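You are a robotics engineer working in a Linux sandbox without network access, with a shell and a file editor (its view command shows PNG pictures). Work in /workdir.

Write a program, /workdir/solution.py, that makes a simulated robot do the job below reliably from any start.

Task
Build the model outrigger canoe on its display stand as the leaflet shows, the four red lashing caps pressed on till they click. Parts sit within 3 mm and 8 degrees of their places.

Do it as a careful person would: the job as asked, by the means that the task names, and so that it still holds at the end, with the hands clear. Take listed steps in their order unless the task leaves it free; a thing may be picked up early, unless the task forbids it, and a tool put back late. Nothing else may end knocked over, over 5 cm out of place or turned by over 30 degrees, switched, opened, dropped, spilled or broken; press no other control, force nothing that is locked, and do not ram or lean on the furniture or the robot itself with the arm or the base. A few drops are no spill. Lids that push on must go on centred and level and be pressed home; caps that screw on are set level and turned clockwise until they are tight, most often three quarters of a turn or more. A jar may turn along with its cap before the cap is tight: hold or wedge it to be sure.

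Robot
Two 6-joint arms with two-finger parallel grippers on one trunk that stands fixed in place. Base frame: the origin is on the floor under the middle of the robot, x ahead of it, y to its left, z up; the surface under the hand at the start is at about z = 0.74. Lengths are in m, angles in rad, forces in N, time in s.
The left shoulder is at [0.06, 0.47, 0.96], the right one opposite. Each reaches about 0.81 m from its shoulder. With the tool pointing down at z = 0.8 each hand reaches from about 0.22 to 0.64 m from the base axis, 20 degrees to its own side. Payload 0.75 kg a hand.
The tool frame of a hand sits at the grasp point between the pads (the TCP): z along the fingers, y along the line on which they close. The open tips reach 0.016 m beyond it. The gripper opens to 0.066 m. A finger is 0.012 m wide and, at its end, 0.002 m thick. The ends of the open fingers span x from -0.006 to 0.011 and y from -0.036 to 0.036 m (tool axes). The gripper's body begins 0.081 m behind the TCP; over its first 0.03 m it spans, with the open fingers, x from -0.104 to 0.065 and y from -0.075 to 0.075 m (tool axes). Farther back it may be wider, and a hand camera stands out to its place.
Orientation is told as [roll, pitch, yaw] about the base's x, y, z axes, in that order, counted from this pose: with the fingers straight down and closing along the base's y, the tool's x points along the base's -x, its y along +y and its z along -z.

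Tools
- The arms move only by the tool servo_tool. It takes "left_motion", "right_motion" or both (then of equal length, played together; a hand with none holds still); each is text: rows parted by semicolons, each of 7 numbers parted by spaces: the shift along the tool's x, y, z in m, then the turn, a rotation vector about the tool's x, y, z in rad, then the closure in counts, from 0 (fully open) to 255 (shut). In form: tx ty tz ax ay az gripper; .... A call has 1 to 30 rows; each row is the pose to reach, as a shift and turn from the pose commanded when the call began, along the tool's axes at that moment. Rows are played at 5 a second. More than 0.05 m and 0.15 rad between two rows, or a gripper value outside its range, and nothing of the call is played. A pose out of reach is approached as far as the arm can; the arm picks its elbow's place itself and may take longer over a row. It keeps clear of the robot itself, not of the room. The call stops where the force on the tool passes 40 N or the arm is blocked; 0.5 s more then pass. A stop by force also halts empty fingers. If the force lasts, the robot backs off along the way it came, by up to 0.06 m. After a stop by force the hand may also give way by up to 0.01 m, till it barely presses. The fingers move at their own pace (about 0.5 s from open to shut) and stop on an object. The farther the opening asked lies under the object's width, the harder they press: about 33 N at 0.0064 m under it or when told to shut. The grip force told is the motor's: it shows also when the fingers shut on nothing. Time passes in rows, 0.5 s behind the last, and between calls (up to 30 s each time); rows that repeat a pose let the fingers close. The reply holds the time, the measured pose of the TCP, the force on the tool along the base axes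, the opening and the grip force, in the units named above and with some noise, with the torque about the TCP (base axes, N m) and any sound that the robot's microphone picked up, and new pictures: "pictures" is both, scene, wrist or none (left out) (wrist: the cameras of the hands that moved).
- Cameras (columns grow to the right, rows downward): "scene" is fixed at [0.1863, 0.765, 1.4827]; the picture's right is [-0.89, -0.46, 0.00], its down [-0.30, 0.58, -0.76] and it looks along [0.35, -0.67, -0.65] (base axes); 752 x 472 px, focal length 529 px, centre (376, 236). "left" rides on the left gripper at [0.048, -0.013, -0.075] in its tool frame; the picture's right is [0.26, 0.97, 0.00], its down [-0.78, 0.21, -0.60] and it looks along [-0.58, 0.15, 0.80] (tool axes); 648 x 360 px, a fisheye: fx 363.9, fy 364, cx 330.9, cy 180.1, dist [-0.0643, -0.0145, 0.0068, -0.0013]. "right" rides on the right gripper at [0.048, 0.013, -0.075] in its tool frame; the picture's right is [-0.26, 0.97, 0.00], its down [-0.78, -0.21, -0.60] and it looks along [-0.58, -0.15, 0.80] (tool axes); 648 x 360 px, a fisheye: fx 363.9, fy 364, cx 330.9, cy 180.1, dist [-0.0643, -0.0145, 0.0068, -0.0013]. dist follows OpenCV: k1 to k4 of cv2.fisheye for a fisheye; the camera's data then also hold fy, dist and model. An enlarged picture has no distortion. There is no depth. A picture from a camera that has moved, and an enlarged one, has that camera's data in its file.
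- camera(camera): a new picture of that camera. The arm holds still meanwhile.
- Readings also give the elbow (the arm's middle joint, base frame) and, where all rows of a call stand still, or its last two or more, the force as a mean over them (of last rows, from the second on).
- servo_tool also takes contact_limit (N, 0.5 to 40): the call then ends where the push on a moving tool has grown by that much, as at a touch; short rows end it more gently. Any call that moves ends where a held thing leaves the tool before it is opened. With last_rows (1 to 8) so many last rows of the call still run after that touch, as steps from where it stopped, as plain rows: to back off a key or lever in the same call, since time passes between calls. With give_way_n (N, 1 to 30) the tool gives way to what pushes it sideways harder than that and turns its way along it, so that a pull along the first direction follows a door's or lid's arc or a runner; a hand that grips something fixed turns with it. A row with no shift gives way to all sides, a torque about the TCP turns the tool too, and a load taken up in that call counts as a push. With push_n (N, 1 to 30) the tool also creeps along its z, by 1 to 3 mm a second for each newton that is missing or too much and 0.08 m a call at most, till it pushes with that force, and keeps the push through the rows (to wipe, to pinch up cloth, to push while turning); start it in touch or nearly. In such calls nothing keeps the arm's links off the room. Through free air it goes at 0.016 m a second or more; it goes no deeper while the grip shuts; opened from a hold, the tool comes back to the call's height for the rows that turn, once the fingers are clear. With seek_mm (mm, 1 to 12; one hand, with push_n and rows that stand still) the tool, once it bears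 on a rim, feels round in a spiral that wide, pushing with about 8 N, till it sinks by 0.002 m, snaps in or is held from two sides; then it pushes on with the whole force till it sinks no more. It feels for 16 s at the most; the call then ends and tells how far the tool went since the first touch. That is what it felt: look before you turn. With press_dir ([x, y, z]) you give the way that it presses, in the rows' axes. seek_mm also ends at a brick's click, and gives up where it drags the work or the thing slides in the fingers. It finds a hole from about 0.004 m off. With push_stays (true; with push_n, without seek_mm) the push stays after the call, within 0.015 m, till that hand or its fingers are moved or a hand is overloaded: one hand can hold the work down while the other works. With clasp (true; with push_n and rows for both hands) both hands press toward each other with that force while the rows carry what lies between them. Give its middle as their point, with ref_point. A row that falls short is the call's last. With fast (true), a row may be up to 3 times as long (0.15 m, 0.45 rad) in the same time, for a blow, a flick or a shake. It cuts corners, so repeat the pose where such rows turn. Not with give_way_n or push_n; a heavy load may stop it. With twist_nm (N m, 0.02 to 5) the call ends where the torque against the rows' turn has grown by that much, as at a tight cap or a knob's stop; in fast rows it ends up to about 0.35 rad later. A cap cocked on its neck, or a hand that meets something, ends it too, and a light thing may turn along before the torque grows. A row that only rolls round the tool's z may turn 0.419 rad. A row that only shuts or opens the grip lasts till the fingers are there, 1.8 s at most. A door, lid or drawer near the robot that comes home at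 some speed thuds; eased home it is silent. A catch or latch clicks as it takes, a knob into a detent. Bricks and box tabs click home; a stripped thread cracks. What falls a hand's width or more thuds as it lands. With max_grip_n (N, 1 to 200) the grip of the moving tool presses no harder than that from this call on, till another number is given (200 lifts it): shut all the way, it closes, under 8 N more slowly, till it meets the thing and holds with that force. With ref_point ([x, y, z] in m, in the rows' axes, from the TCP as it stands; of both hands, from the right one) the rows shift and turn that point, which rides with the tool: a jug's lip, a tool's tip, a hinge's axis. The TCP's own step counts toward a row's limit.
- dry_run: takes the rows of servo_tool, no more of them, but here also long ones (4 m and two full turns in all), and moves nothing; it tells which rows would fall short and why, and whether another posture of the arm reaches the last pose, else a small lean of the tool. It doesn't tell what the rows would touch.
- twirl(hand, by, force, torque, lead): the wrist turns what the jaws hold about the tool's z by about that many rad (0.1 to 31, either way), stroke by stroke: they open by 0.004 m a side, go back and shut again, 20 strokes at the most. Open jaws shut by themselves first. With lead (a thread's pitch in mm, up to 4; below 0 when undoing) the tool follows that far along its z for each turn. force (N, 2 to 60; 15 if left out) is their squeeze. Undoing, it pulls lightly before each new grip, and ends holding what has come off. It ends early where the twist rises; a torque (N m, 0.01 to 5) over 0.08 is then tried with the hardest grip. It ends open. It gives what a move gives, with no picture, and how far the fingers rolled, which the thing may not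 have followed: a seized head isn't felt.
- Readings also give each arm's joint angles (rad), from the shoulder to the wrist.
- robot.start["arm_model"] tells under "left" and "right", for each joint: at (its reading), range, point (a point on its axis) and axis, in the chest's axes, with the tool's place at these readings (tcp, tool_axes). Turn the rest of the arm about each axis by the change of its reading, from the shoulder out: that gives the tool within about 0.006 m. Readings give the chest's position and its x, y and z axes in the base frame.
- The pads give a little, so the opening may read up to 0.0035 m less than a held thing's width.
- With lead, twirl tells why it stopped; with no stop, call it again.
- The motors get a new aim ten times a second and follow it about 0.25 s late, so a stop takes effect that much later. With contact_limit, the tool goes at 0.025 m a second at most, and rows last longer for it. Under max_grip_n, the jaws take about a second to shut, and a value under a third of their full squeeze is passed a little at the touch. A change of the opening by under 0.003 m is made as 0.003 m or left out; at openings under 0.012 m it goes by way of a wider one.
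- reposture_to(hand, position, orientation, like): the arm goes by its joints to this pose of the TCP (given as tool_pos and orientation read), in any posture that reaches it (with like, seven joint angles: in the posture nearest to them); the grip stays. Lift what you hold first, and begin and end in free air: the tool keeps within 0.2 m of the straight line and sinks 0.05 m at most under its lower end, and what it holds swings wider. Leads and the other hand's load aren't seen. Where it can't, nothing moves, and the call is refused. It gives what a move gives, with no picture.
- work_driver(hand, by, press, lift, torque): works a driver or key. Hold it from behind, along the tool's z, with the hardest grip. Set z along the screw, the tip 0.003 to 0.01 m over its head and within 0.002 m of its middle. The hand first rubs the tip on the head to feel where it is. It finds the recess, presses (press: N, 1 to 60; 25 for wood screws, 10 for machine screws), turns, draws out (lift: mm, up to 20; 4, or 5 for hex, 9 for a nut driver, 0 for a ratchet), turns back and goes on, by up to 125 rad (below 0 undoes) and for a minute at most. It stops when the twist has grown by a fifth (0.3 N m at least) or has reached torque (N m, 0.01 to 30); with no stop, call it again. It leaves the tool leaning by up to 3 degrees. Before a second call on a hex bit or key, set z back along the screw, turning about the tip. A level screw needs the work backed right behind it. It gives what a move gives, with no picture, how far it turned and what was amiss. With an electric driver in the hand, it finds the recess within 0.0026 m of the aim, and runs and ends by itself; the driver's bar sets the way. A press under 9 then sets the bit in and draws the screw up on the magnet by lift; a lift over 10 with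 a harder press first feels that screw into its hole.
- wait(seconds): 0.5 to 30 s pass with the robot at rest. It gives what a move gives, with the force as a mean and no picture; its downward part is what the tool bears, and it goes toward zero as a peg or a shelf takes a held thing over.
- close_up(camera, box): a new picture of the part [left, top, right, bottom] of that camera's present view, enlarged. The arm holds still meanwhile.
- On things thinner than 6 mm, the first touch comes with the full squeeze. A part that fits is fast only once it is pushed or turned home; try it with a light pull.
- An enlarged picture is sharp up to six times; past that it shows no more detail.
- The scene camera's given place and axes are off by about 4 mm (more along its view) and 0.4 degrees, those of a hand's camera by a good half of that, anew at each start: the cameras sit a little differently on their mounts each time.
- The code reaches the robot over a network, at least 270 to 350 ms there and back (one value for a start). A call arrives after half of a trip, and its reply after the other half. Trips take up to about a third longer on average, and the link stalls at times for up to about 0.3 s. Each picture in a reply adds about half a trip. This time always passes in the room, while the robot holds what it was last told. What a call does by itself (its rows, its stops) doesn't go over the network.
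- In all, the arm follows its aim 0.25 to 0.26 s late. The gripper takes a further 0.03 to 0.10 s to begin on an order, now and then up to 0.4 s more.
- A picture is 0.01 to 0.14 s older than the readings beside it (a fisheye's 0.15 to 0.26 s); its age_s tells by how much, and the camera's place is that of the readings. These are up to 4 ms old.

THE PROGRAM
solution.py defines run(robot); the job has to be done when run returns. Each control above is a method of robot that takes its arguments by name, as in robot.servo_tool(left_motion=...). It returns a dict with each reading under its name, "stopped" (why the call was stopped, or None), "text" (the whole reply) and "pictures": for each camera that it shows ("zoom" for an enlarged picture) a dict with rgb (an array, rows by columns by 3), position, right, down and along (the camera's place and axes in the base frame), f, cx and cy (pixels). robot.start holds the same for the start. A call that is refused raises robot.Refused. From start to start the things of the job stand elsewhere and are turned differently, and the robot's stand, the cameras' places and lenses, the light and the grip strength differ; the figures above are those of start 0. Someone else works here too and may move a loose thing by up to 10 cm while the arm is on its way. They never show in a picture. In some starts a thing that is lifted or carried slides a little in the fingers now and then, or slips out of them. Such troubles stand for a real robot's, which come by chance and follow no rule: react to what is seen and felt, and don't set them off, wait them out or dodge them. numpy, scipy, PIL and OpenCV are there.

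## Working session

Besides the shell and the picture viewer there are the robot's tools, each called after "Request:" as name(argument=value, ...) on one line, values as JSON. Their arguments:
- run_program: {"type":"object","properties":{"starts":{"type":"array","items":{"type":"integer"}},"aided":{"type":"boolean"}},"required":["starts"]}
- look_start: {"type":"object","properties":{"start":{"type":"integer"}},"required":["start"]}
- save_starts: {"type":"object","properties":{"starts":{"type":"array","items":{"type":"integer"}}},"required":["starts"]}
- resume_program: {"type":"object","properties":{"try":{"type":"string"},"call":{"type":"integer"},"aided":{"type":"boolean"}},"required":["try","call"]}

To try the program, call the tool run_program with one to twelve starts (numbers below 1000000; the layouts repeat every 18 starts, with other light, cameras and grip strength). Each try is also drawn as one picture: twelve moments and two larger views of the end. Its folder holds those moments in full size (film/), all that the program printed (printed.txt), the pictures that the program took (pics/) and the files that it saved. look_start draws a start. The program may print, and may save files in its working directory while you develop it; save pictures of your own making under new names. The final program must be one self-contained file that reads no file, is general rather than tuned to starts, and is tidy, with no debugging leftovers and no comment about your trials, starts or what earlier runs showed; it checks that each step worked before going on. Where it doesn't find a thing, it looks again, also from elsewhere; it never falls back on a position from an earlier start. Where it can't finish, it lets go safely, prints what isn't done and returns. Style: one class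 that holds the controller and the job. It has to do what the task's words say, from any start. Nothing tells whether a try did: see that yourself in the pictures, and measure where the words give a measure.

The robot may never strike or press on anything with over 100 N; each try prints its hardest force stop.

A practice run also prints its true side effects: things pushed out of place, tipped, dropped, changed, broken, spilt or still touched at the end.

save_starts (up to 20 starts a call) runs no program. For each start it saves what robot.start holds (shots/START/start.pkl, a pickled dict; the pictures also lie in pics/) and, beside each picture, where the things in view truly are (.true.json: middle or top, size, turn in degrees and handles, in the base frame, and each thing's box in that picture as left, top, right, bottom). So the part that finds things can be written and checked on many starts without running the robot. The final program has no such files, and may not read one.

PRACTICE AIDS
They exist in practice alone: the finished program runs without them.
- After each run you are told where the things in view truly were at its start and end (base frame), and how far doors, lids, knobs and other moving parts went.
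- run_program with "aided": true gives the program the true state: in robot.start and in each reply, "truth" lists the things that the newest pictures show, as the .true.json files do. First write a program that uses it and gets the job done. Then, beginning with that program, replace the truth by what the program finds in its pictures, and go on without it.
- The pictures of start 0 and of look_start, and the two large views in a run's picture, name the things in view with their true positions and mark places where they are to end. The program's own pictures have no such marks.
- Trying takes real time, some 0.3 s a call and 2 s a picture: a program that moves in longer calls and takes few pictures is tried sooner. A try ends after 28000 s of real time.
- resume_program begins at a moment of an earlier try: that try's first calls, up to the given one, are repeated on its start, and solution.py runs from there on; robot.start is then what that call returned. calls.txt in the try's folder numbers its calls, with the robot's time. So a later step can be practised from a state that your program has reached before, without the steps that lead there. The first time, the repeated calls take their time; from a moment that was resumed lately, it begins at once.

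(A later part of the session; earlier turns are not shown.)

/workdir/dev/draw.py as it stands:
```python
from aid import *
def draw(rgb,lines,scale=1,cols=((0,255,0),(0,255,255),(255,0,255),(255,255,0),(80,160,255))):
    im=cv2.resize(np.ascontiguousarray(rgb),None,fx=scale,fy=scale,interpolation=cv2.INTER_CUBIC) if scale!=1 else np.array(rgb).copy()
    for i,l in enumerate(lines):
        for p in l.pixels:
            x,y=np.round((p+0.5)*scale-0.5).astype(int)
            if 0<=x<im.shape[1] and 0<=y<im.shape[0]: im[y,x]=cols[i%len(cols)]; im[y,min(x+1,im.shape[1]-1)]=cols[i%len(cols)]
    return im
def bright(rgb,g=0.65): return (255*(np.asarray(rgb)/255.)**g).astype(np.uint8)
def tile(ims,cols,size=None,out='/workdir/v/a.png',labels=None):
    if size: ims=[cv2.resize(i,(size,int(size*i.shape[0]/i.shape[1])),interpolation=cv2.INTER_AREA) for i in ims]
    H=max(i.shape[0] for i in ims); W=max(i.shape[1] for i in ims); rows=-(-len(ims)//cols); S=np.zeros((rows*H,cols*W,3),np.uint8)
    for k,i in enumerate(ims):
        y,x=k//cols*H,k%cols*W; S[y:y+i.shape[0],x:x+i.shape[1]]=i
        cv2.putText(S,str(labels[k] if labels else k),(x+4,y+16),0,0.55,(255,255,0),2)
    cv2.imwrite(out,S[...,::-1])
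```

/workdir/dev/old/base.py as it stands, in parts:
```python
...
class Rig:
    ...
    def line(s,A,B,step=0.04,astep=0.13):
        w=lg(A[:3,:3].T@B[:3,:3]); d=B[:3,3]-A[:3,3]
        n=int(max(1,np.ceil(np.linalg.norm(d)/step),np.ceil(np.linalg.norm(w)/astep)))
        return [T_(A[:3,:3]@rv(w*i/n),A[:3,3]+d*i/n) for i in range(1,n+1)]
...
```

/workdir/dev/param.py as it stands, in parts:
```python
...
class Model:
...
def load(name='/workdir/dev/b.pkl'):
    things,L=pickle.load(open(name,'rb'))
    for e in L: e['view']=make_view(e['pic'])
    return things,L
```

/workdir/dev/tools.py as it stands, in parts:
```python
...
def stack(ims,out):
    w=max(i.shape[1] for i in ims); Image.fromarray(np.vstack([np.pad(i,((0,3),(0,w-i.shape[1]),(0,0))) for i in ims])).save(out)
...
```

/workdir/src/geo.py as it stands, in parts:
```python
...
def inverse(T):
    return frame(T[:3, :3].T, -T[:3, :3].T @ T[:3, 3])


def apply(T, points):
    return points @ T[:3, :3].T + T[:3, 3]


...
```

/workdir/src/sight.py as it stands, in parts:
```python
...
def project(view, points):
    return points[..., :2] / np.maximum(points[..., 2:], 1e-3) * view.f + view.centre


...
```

View /workdir/v/a.png

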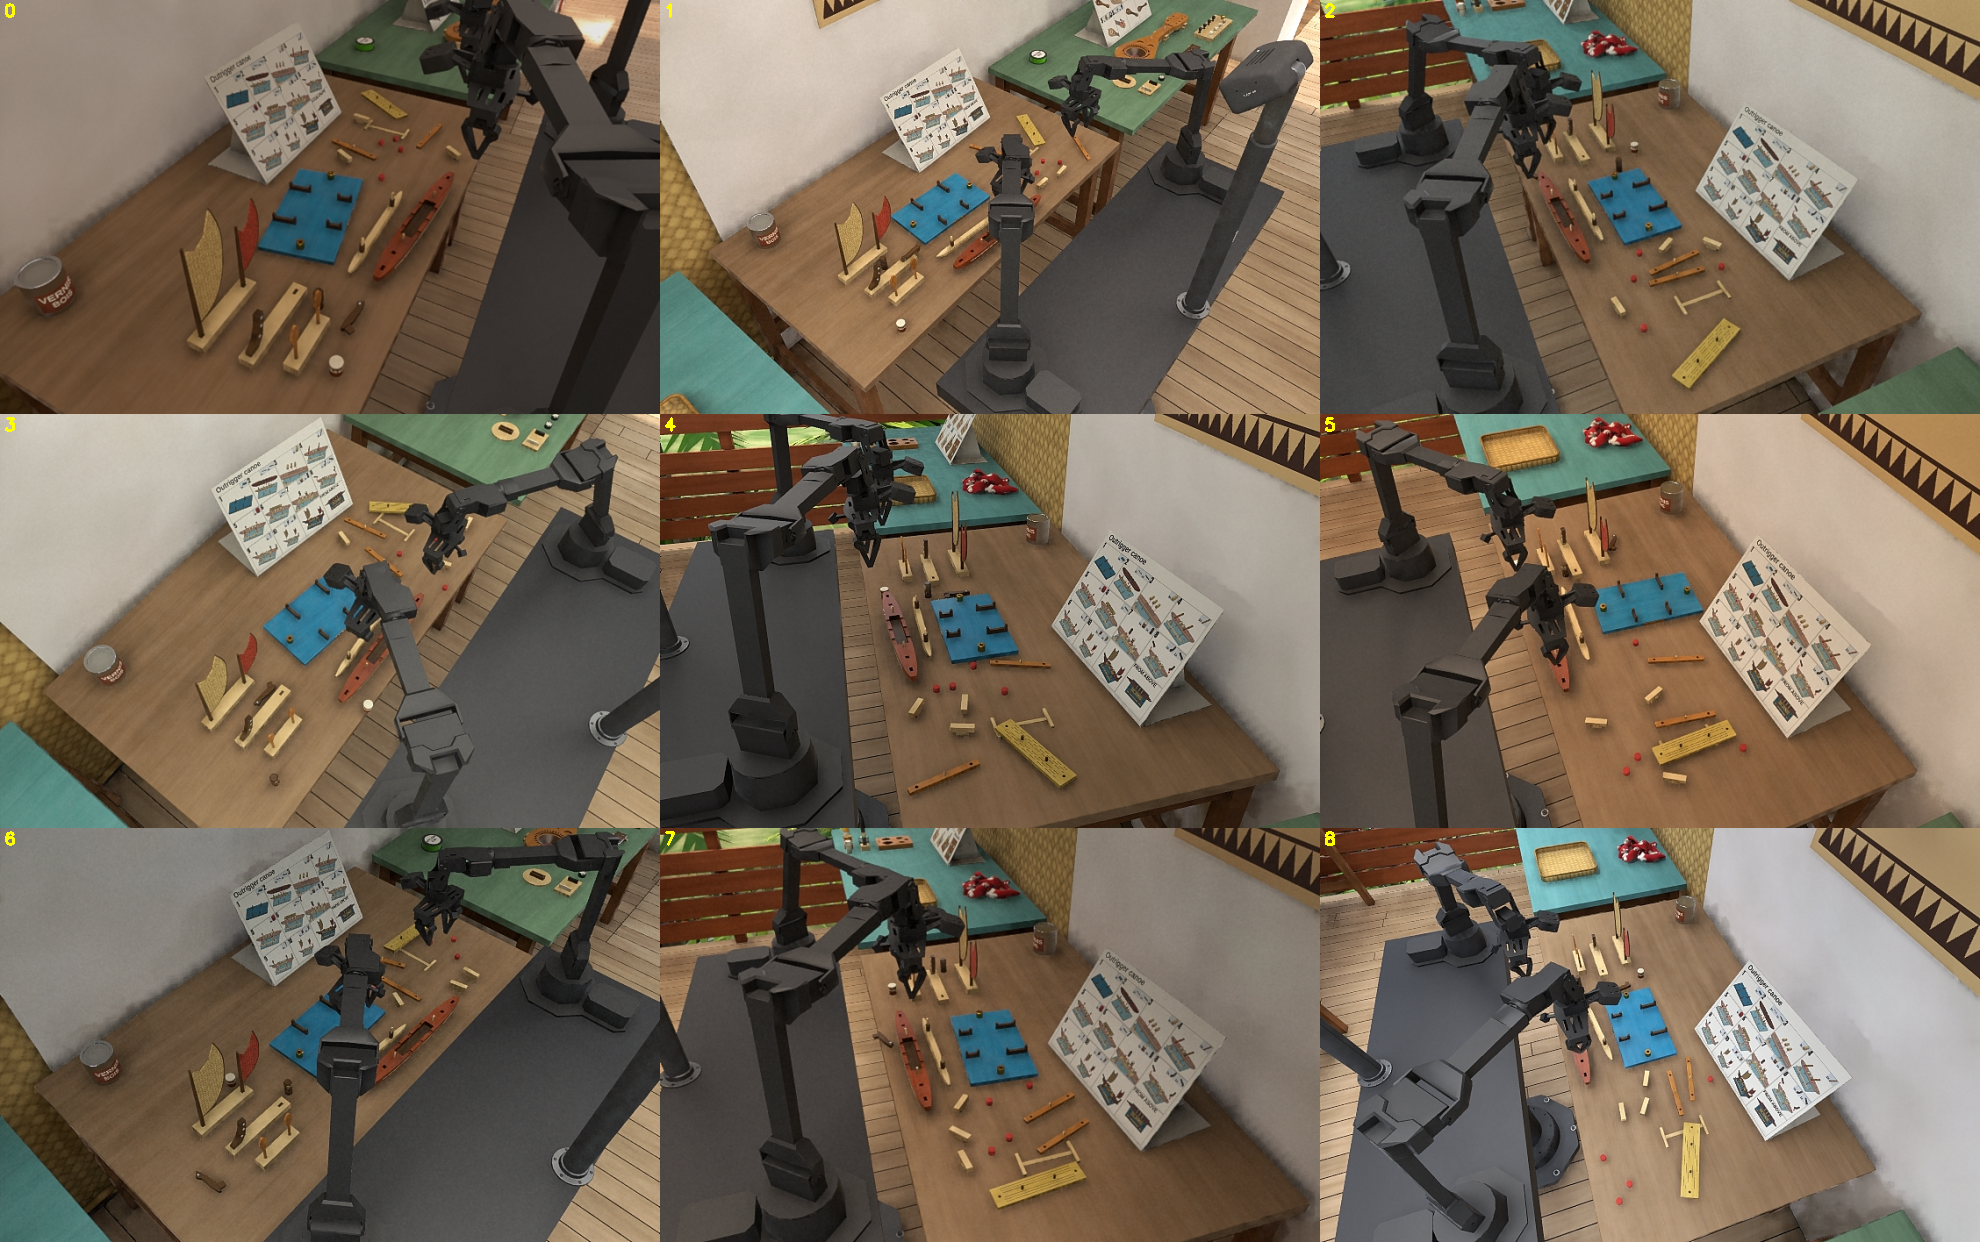

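View /workdir/v/b.png

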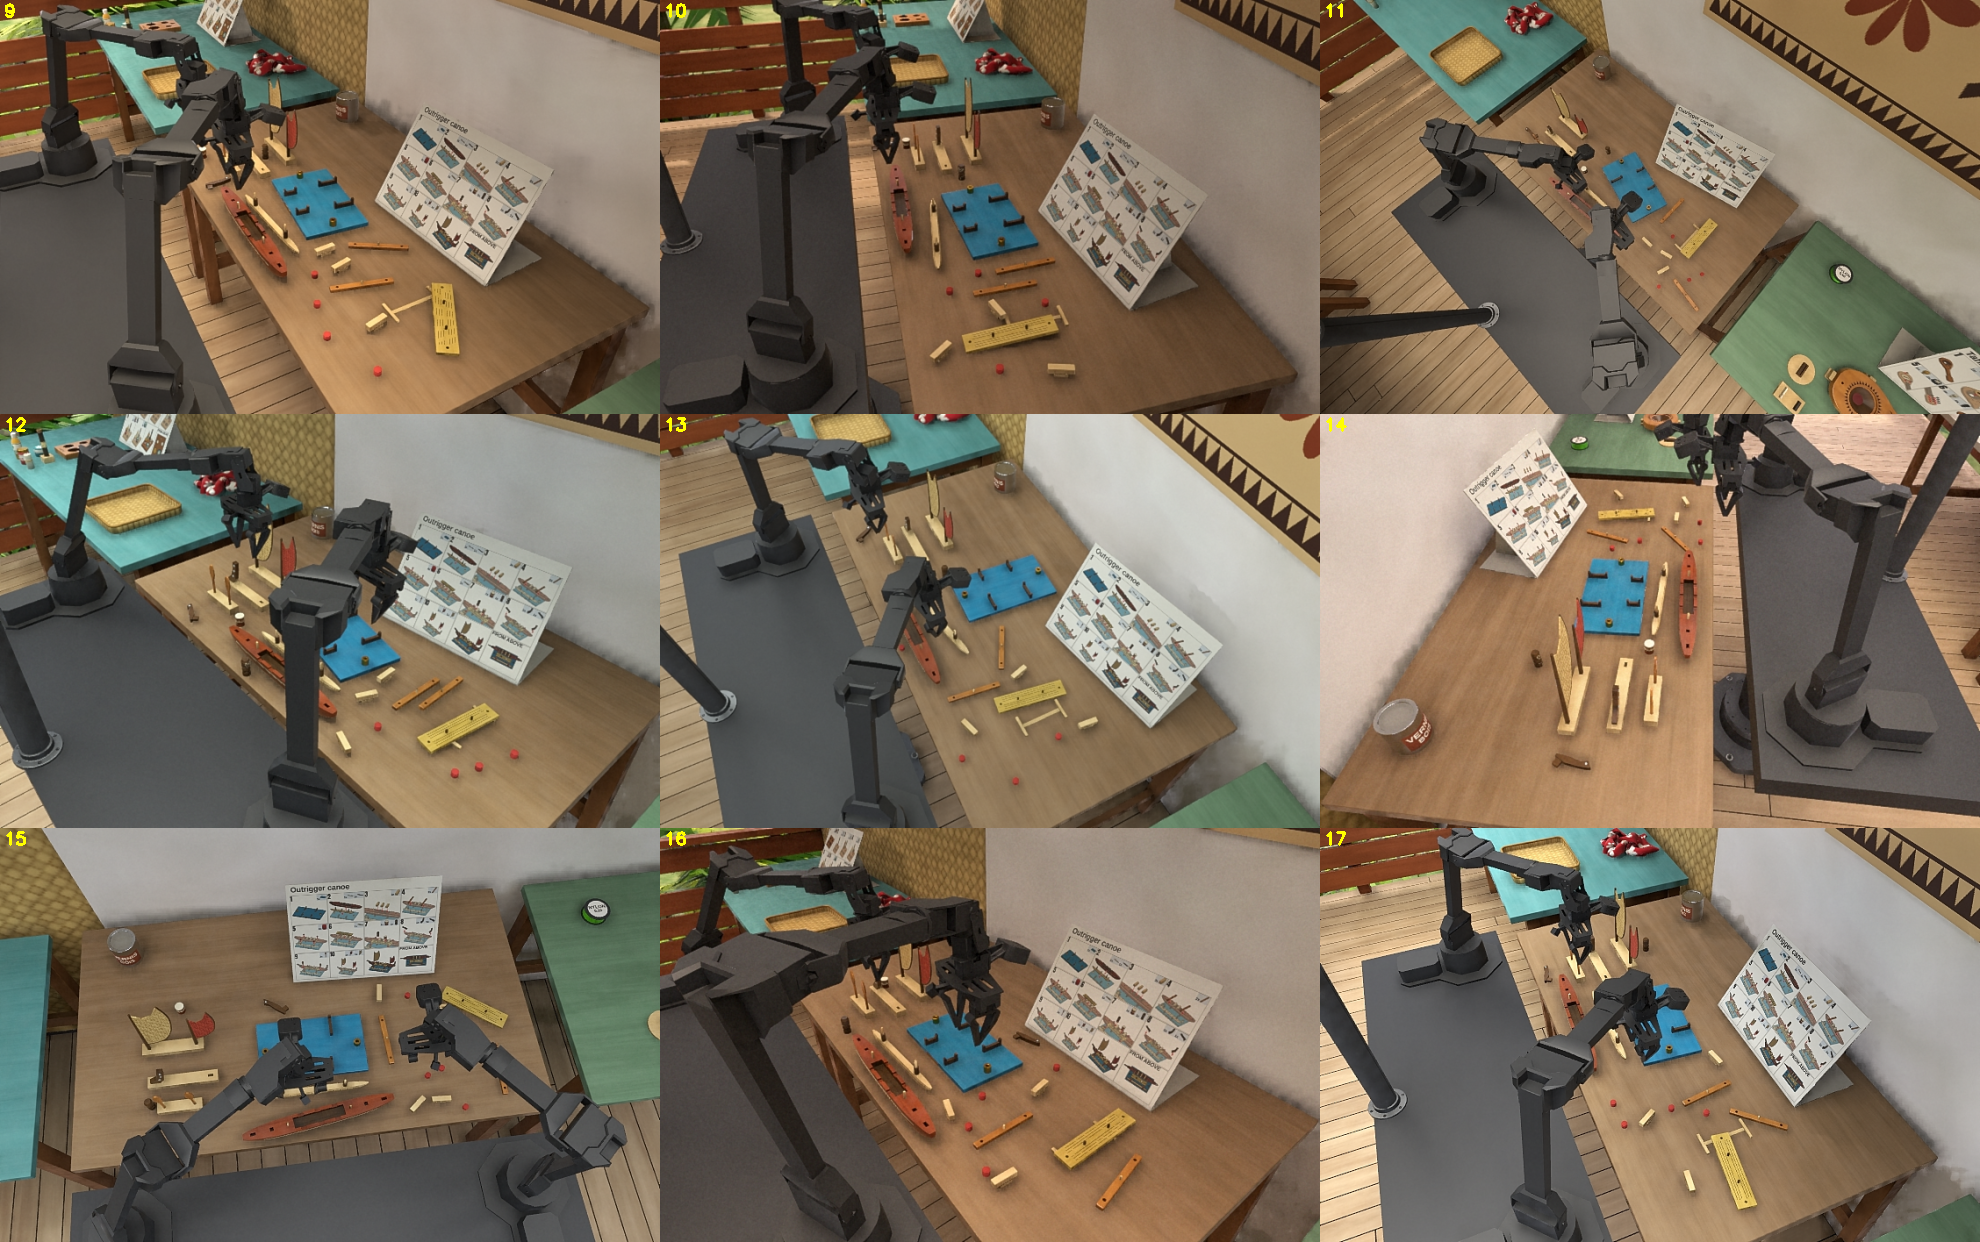

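```bash
cd /workdir/dev; python - <<'E'
from param import *
M=Model(); things,L=load(); print(len(L))
for t in things:
    if t.kind in('tiki','large_sail','small_sail'):
        ids=[]
        for i,e in enumerate(L):
            c=apply(inverse(e['Tc'])@t.T,KINDS[t.kind].form.centre); p=project(e['view'],c)
            if c[2]>0.05 and (abs(p-324)<300).all() and t.set==e['set']: ids.append((i,int(e['view'].f/c[2]/100)))
        print(t.kind,ids)
t=[t for t in things if t.kind=='tiki'][0]; ims=[];lab=[]
for i,e in enumerate(L):
    c=apply(inverse(e['Tc'])@t.T,KINDS[t.kind].form.centre); p=project(e['view'],c); s=e['view'].f/c[2]
    if c[2]>0.05 and (abs(p-324)<300).all() and s>2500:
        r=int(0.032*s); ims.append(cv2.resize(cv2.getRectSubPix(bright(e['view'].rgb,0.5),(2*r,2*r),tuple(map(float,p))),(400,400))); lab.append(i)
tile(ims[:8],4,None,labels=lab)
E
ls ../runs/030_start4/o/*.jpg | sed 's/.*\///; s/.jpg//' | tr '\n' ' '
```

```text
66
tiki [(5, 10), (6, 12), (7, 14), (8, 10), (11, 21), (17, 51), (18, 50), (19, 50), (20, 50), (21, 50), (25, 15), (26, 16), (31, 9), (32, 10), (33, 15), (37, 21), (40, 8), (41, 8), (42, 9), (43, 9), (44, 12), (45, 14), (46, 14), (47, 10), (54, 4), (62, 10)]
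large_sail [(5, 7), (26, 19), (31, 15), (32, 15), (33, 14), (34, 13), (35, 13), (36, 13), (40, 6), (41, 6), (42, 7), (47, 7), (54, 3), (62, 7)]
small_sail [(5, 7), (7, 10), (25, 19), (26, 15), (27, 19), (31, 11), (32, 12), (33, 12), (34, 17), (35, 16), (36, 18), (40, 7), (41, 8), (42, 9), (43, 8), (46, 9), (47, 8), (54, 4), (62, 9)]
0526 0528 0535 0537 0546 0548 0557 0558 0561 0562 0570 0571 0574 0575 0578 0580 0587 0588 0593 0594 0603 0604 0607 0608 0610 0612 0619 0620 0625 0626 0635 0636 0639 0640 0643 0645 0652 0653 0656 0657 0667 0668 0671 0672 0674 0676 0685 0686 0690 0691 0701 0702 0705 0706 0708 0710 0717 0718 0723 0724 0737 0738 0741 0742 
```

View /workdir/v/a.png

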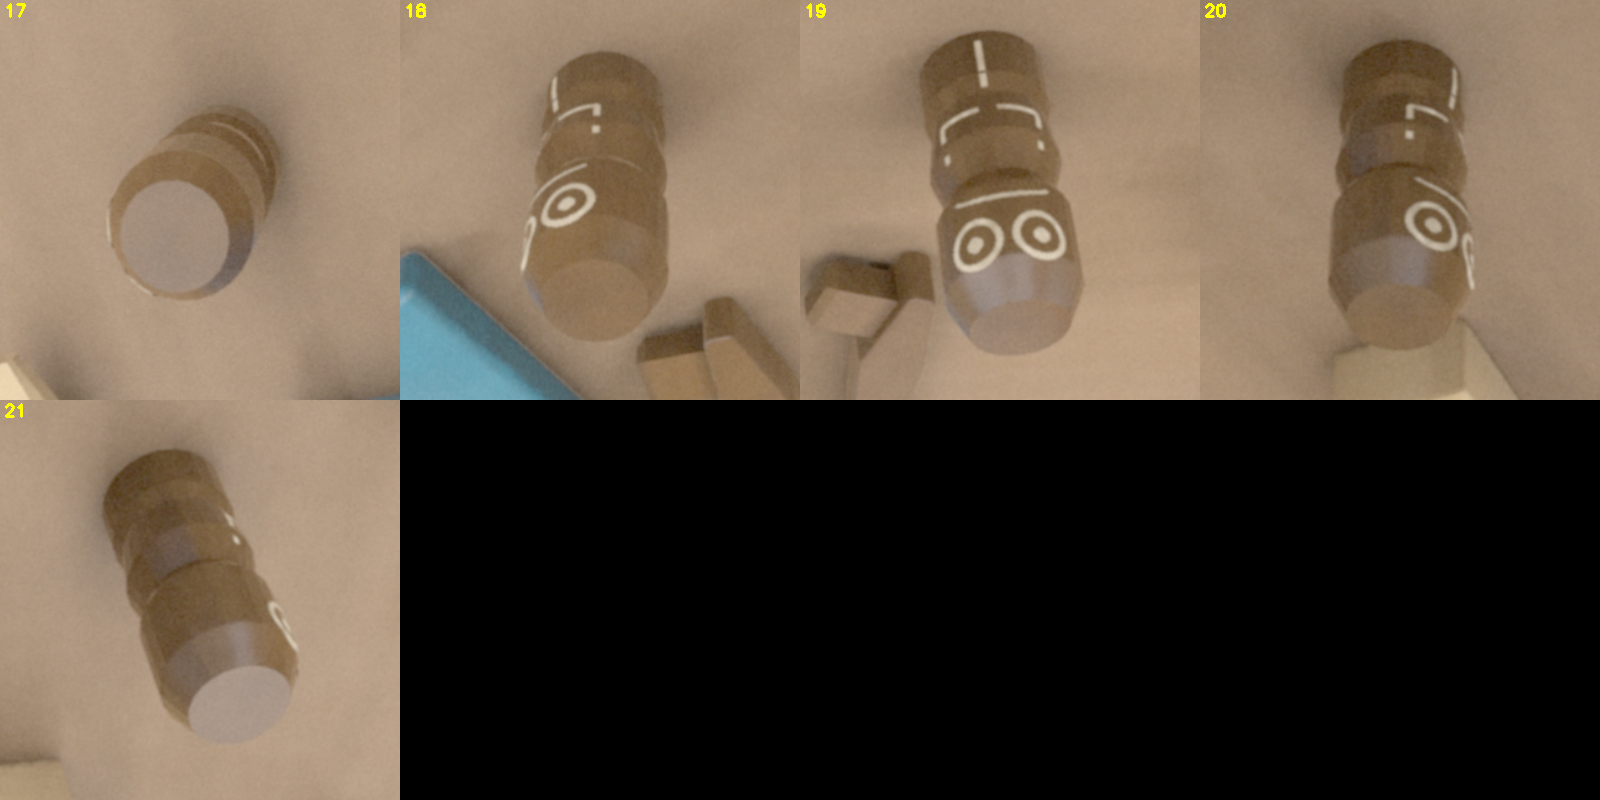

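```bash
cd /workdir/dev; python - <<'E'
from param import *
M=Model(); things,L=load()
t=[t for t in things if t.kind=='tiki'][0]
prof=np.array([(10.5, 0), (9.7, 13.8), (10.7, 18.3), (8.1, 24.0), (10.8, 28.5), (10.8, 41.6), (8.0, 47.3)])
th,z=np.meshgrid(np.radians(np.arange(-90,90,0.3)),np.arange(48,0,-0.06)); r=np.interp(z,prof[:,1],prof[:,0])
P=np.stack([r*np.sin(th),-r*np.cos(th),z],-1)*MM; ims=[]
for i in(18,19,20):
    e=L[i]; p=project(e['view'],apply(inverse(e['Tc'])@t.T,P)).astype(np.float32); im=cv2.remap(bright(e['view'].rgb,0.6),p,None,cv2.INTER_CUBIC)
    for a in range(-90,90,15): cv2.line(im,(int((a+90)/0.3),0),(int((a+90)/0.3),799),(0,255,0) if a else (255,0,0),1); cv2.putText(im,str(a),(int((a+90)/0.3),790),0,0.4,(0,0,255))
    for zz in range(0,48,4): cv2.line(im,(0,int((48-zz)/0.06)),(599,int((48-zz)/0.06)),(0,255,0),1); cv2.putText(im,str(zz),(2,int((48-zz)/0.06)),0,0.5,(0,0,255))
    ims.append(im)
tile(ims,3)
ims=[bright(L[i]['view'].rgb) for i in (31,33,34,36)]+[bright(pickle.load(open('/workdir/runs/030_start4/o/%04d.pkl'%n,'rb'))['pic']['rgb']) for n in(674,686,718,742)]
tile(ims,4,490,'/workdir/v/b.png')
E
```

```text
(no output)
```

View /workdir/v/a.png

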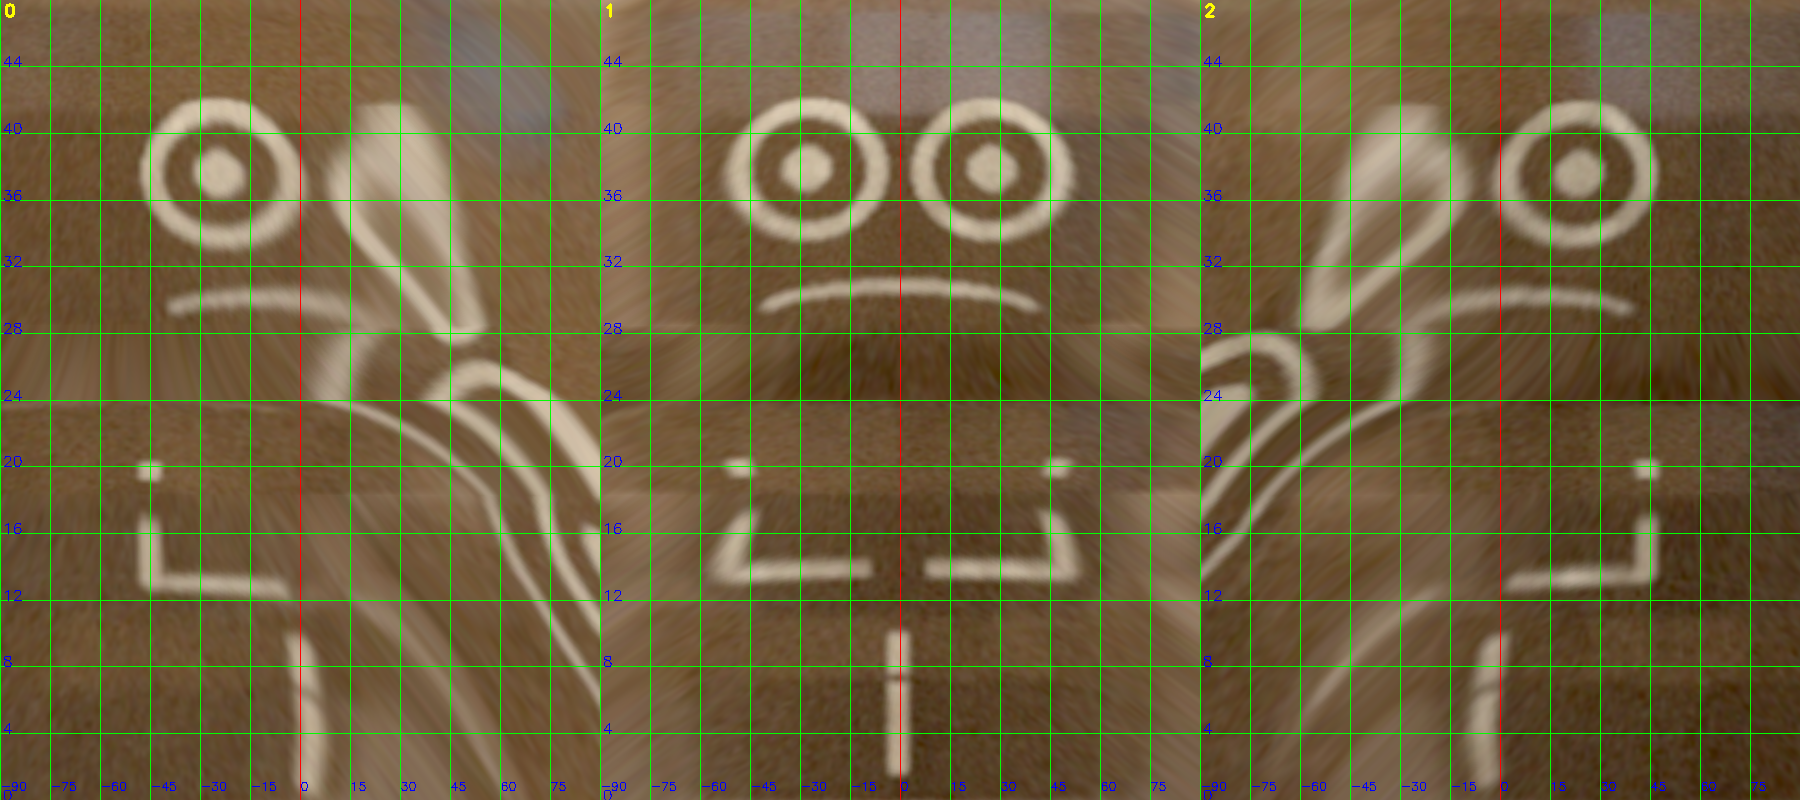

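View /workdir/v/b.png

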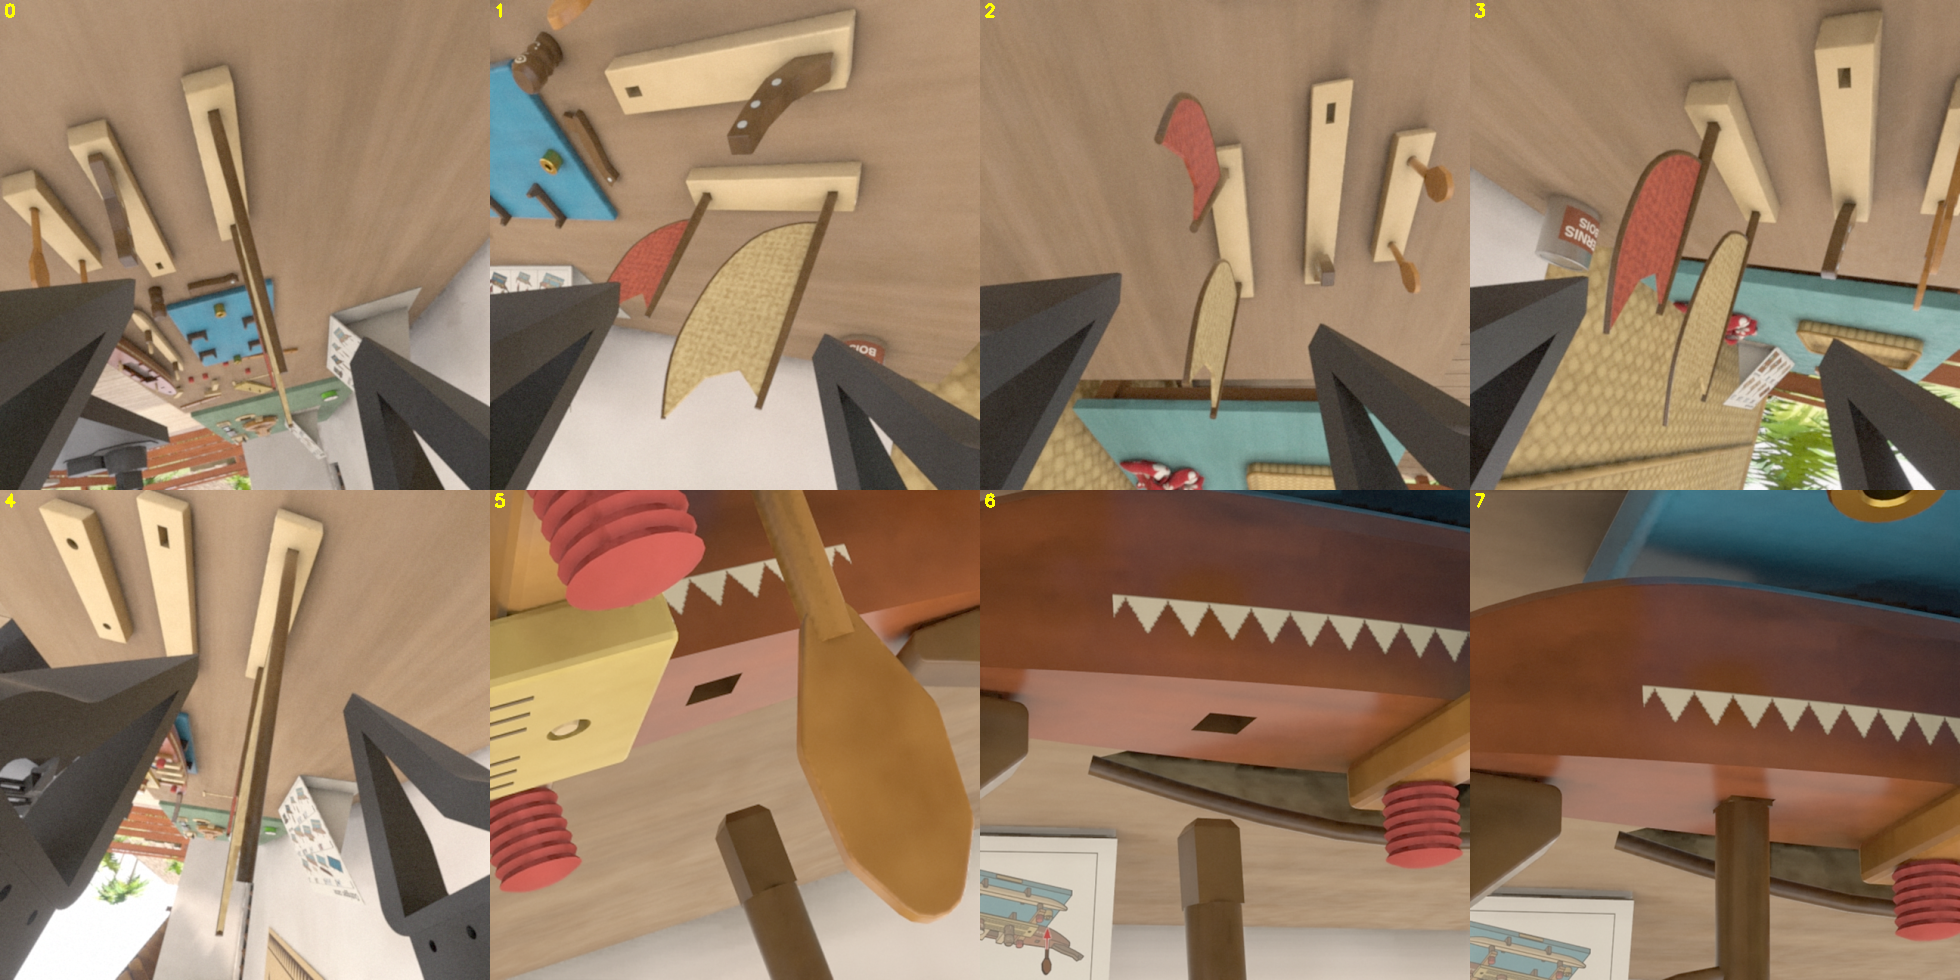

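```bash
cd /workdir; ls; wc -l src/*.py dev/*.py
```

```text
dev
pics
runs
shots
solution.py
src
start0
v
    62 src/body.py
   393 src/core.py
   142 src/fit.py
    97 src/forms.py
   142 src/geo.py
   324 src/hands.py
   100 src/kit.py
   131 src/shapes.py
   166 src/sight.py
    41 dev/aid.py
    39 dev/devkit.py
    16 dev/draw.py
    72 dev/exp1.py
    28 dev/exp2.py
    52 dev/exp3.py
    21 dev/mock.py
    80 dev/param.py
     5 dev/peek.py
    19 dev/plot.py
   131 dev/shapes0.py
    12 dev/sheet.py
    41 dev/survey.py
    31 dev/t1.py
    16 dev/t10.py
     7 dev/t11.py
     8 dev/t12.py
     8 dev/t13.py
    28 dev/t2.py
    12 dev/t3.py
    10 dev/t4.py
    15 dev/t5.py
    12 dev/t6.py
     2 dev/t7.py
    10 dev/t8.py
    24 dev/t9.py
    23 dev/tools.py
  2320 total
```

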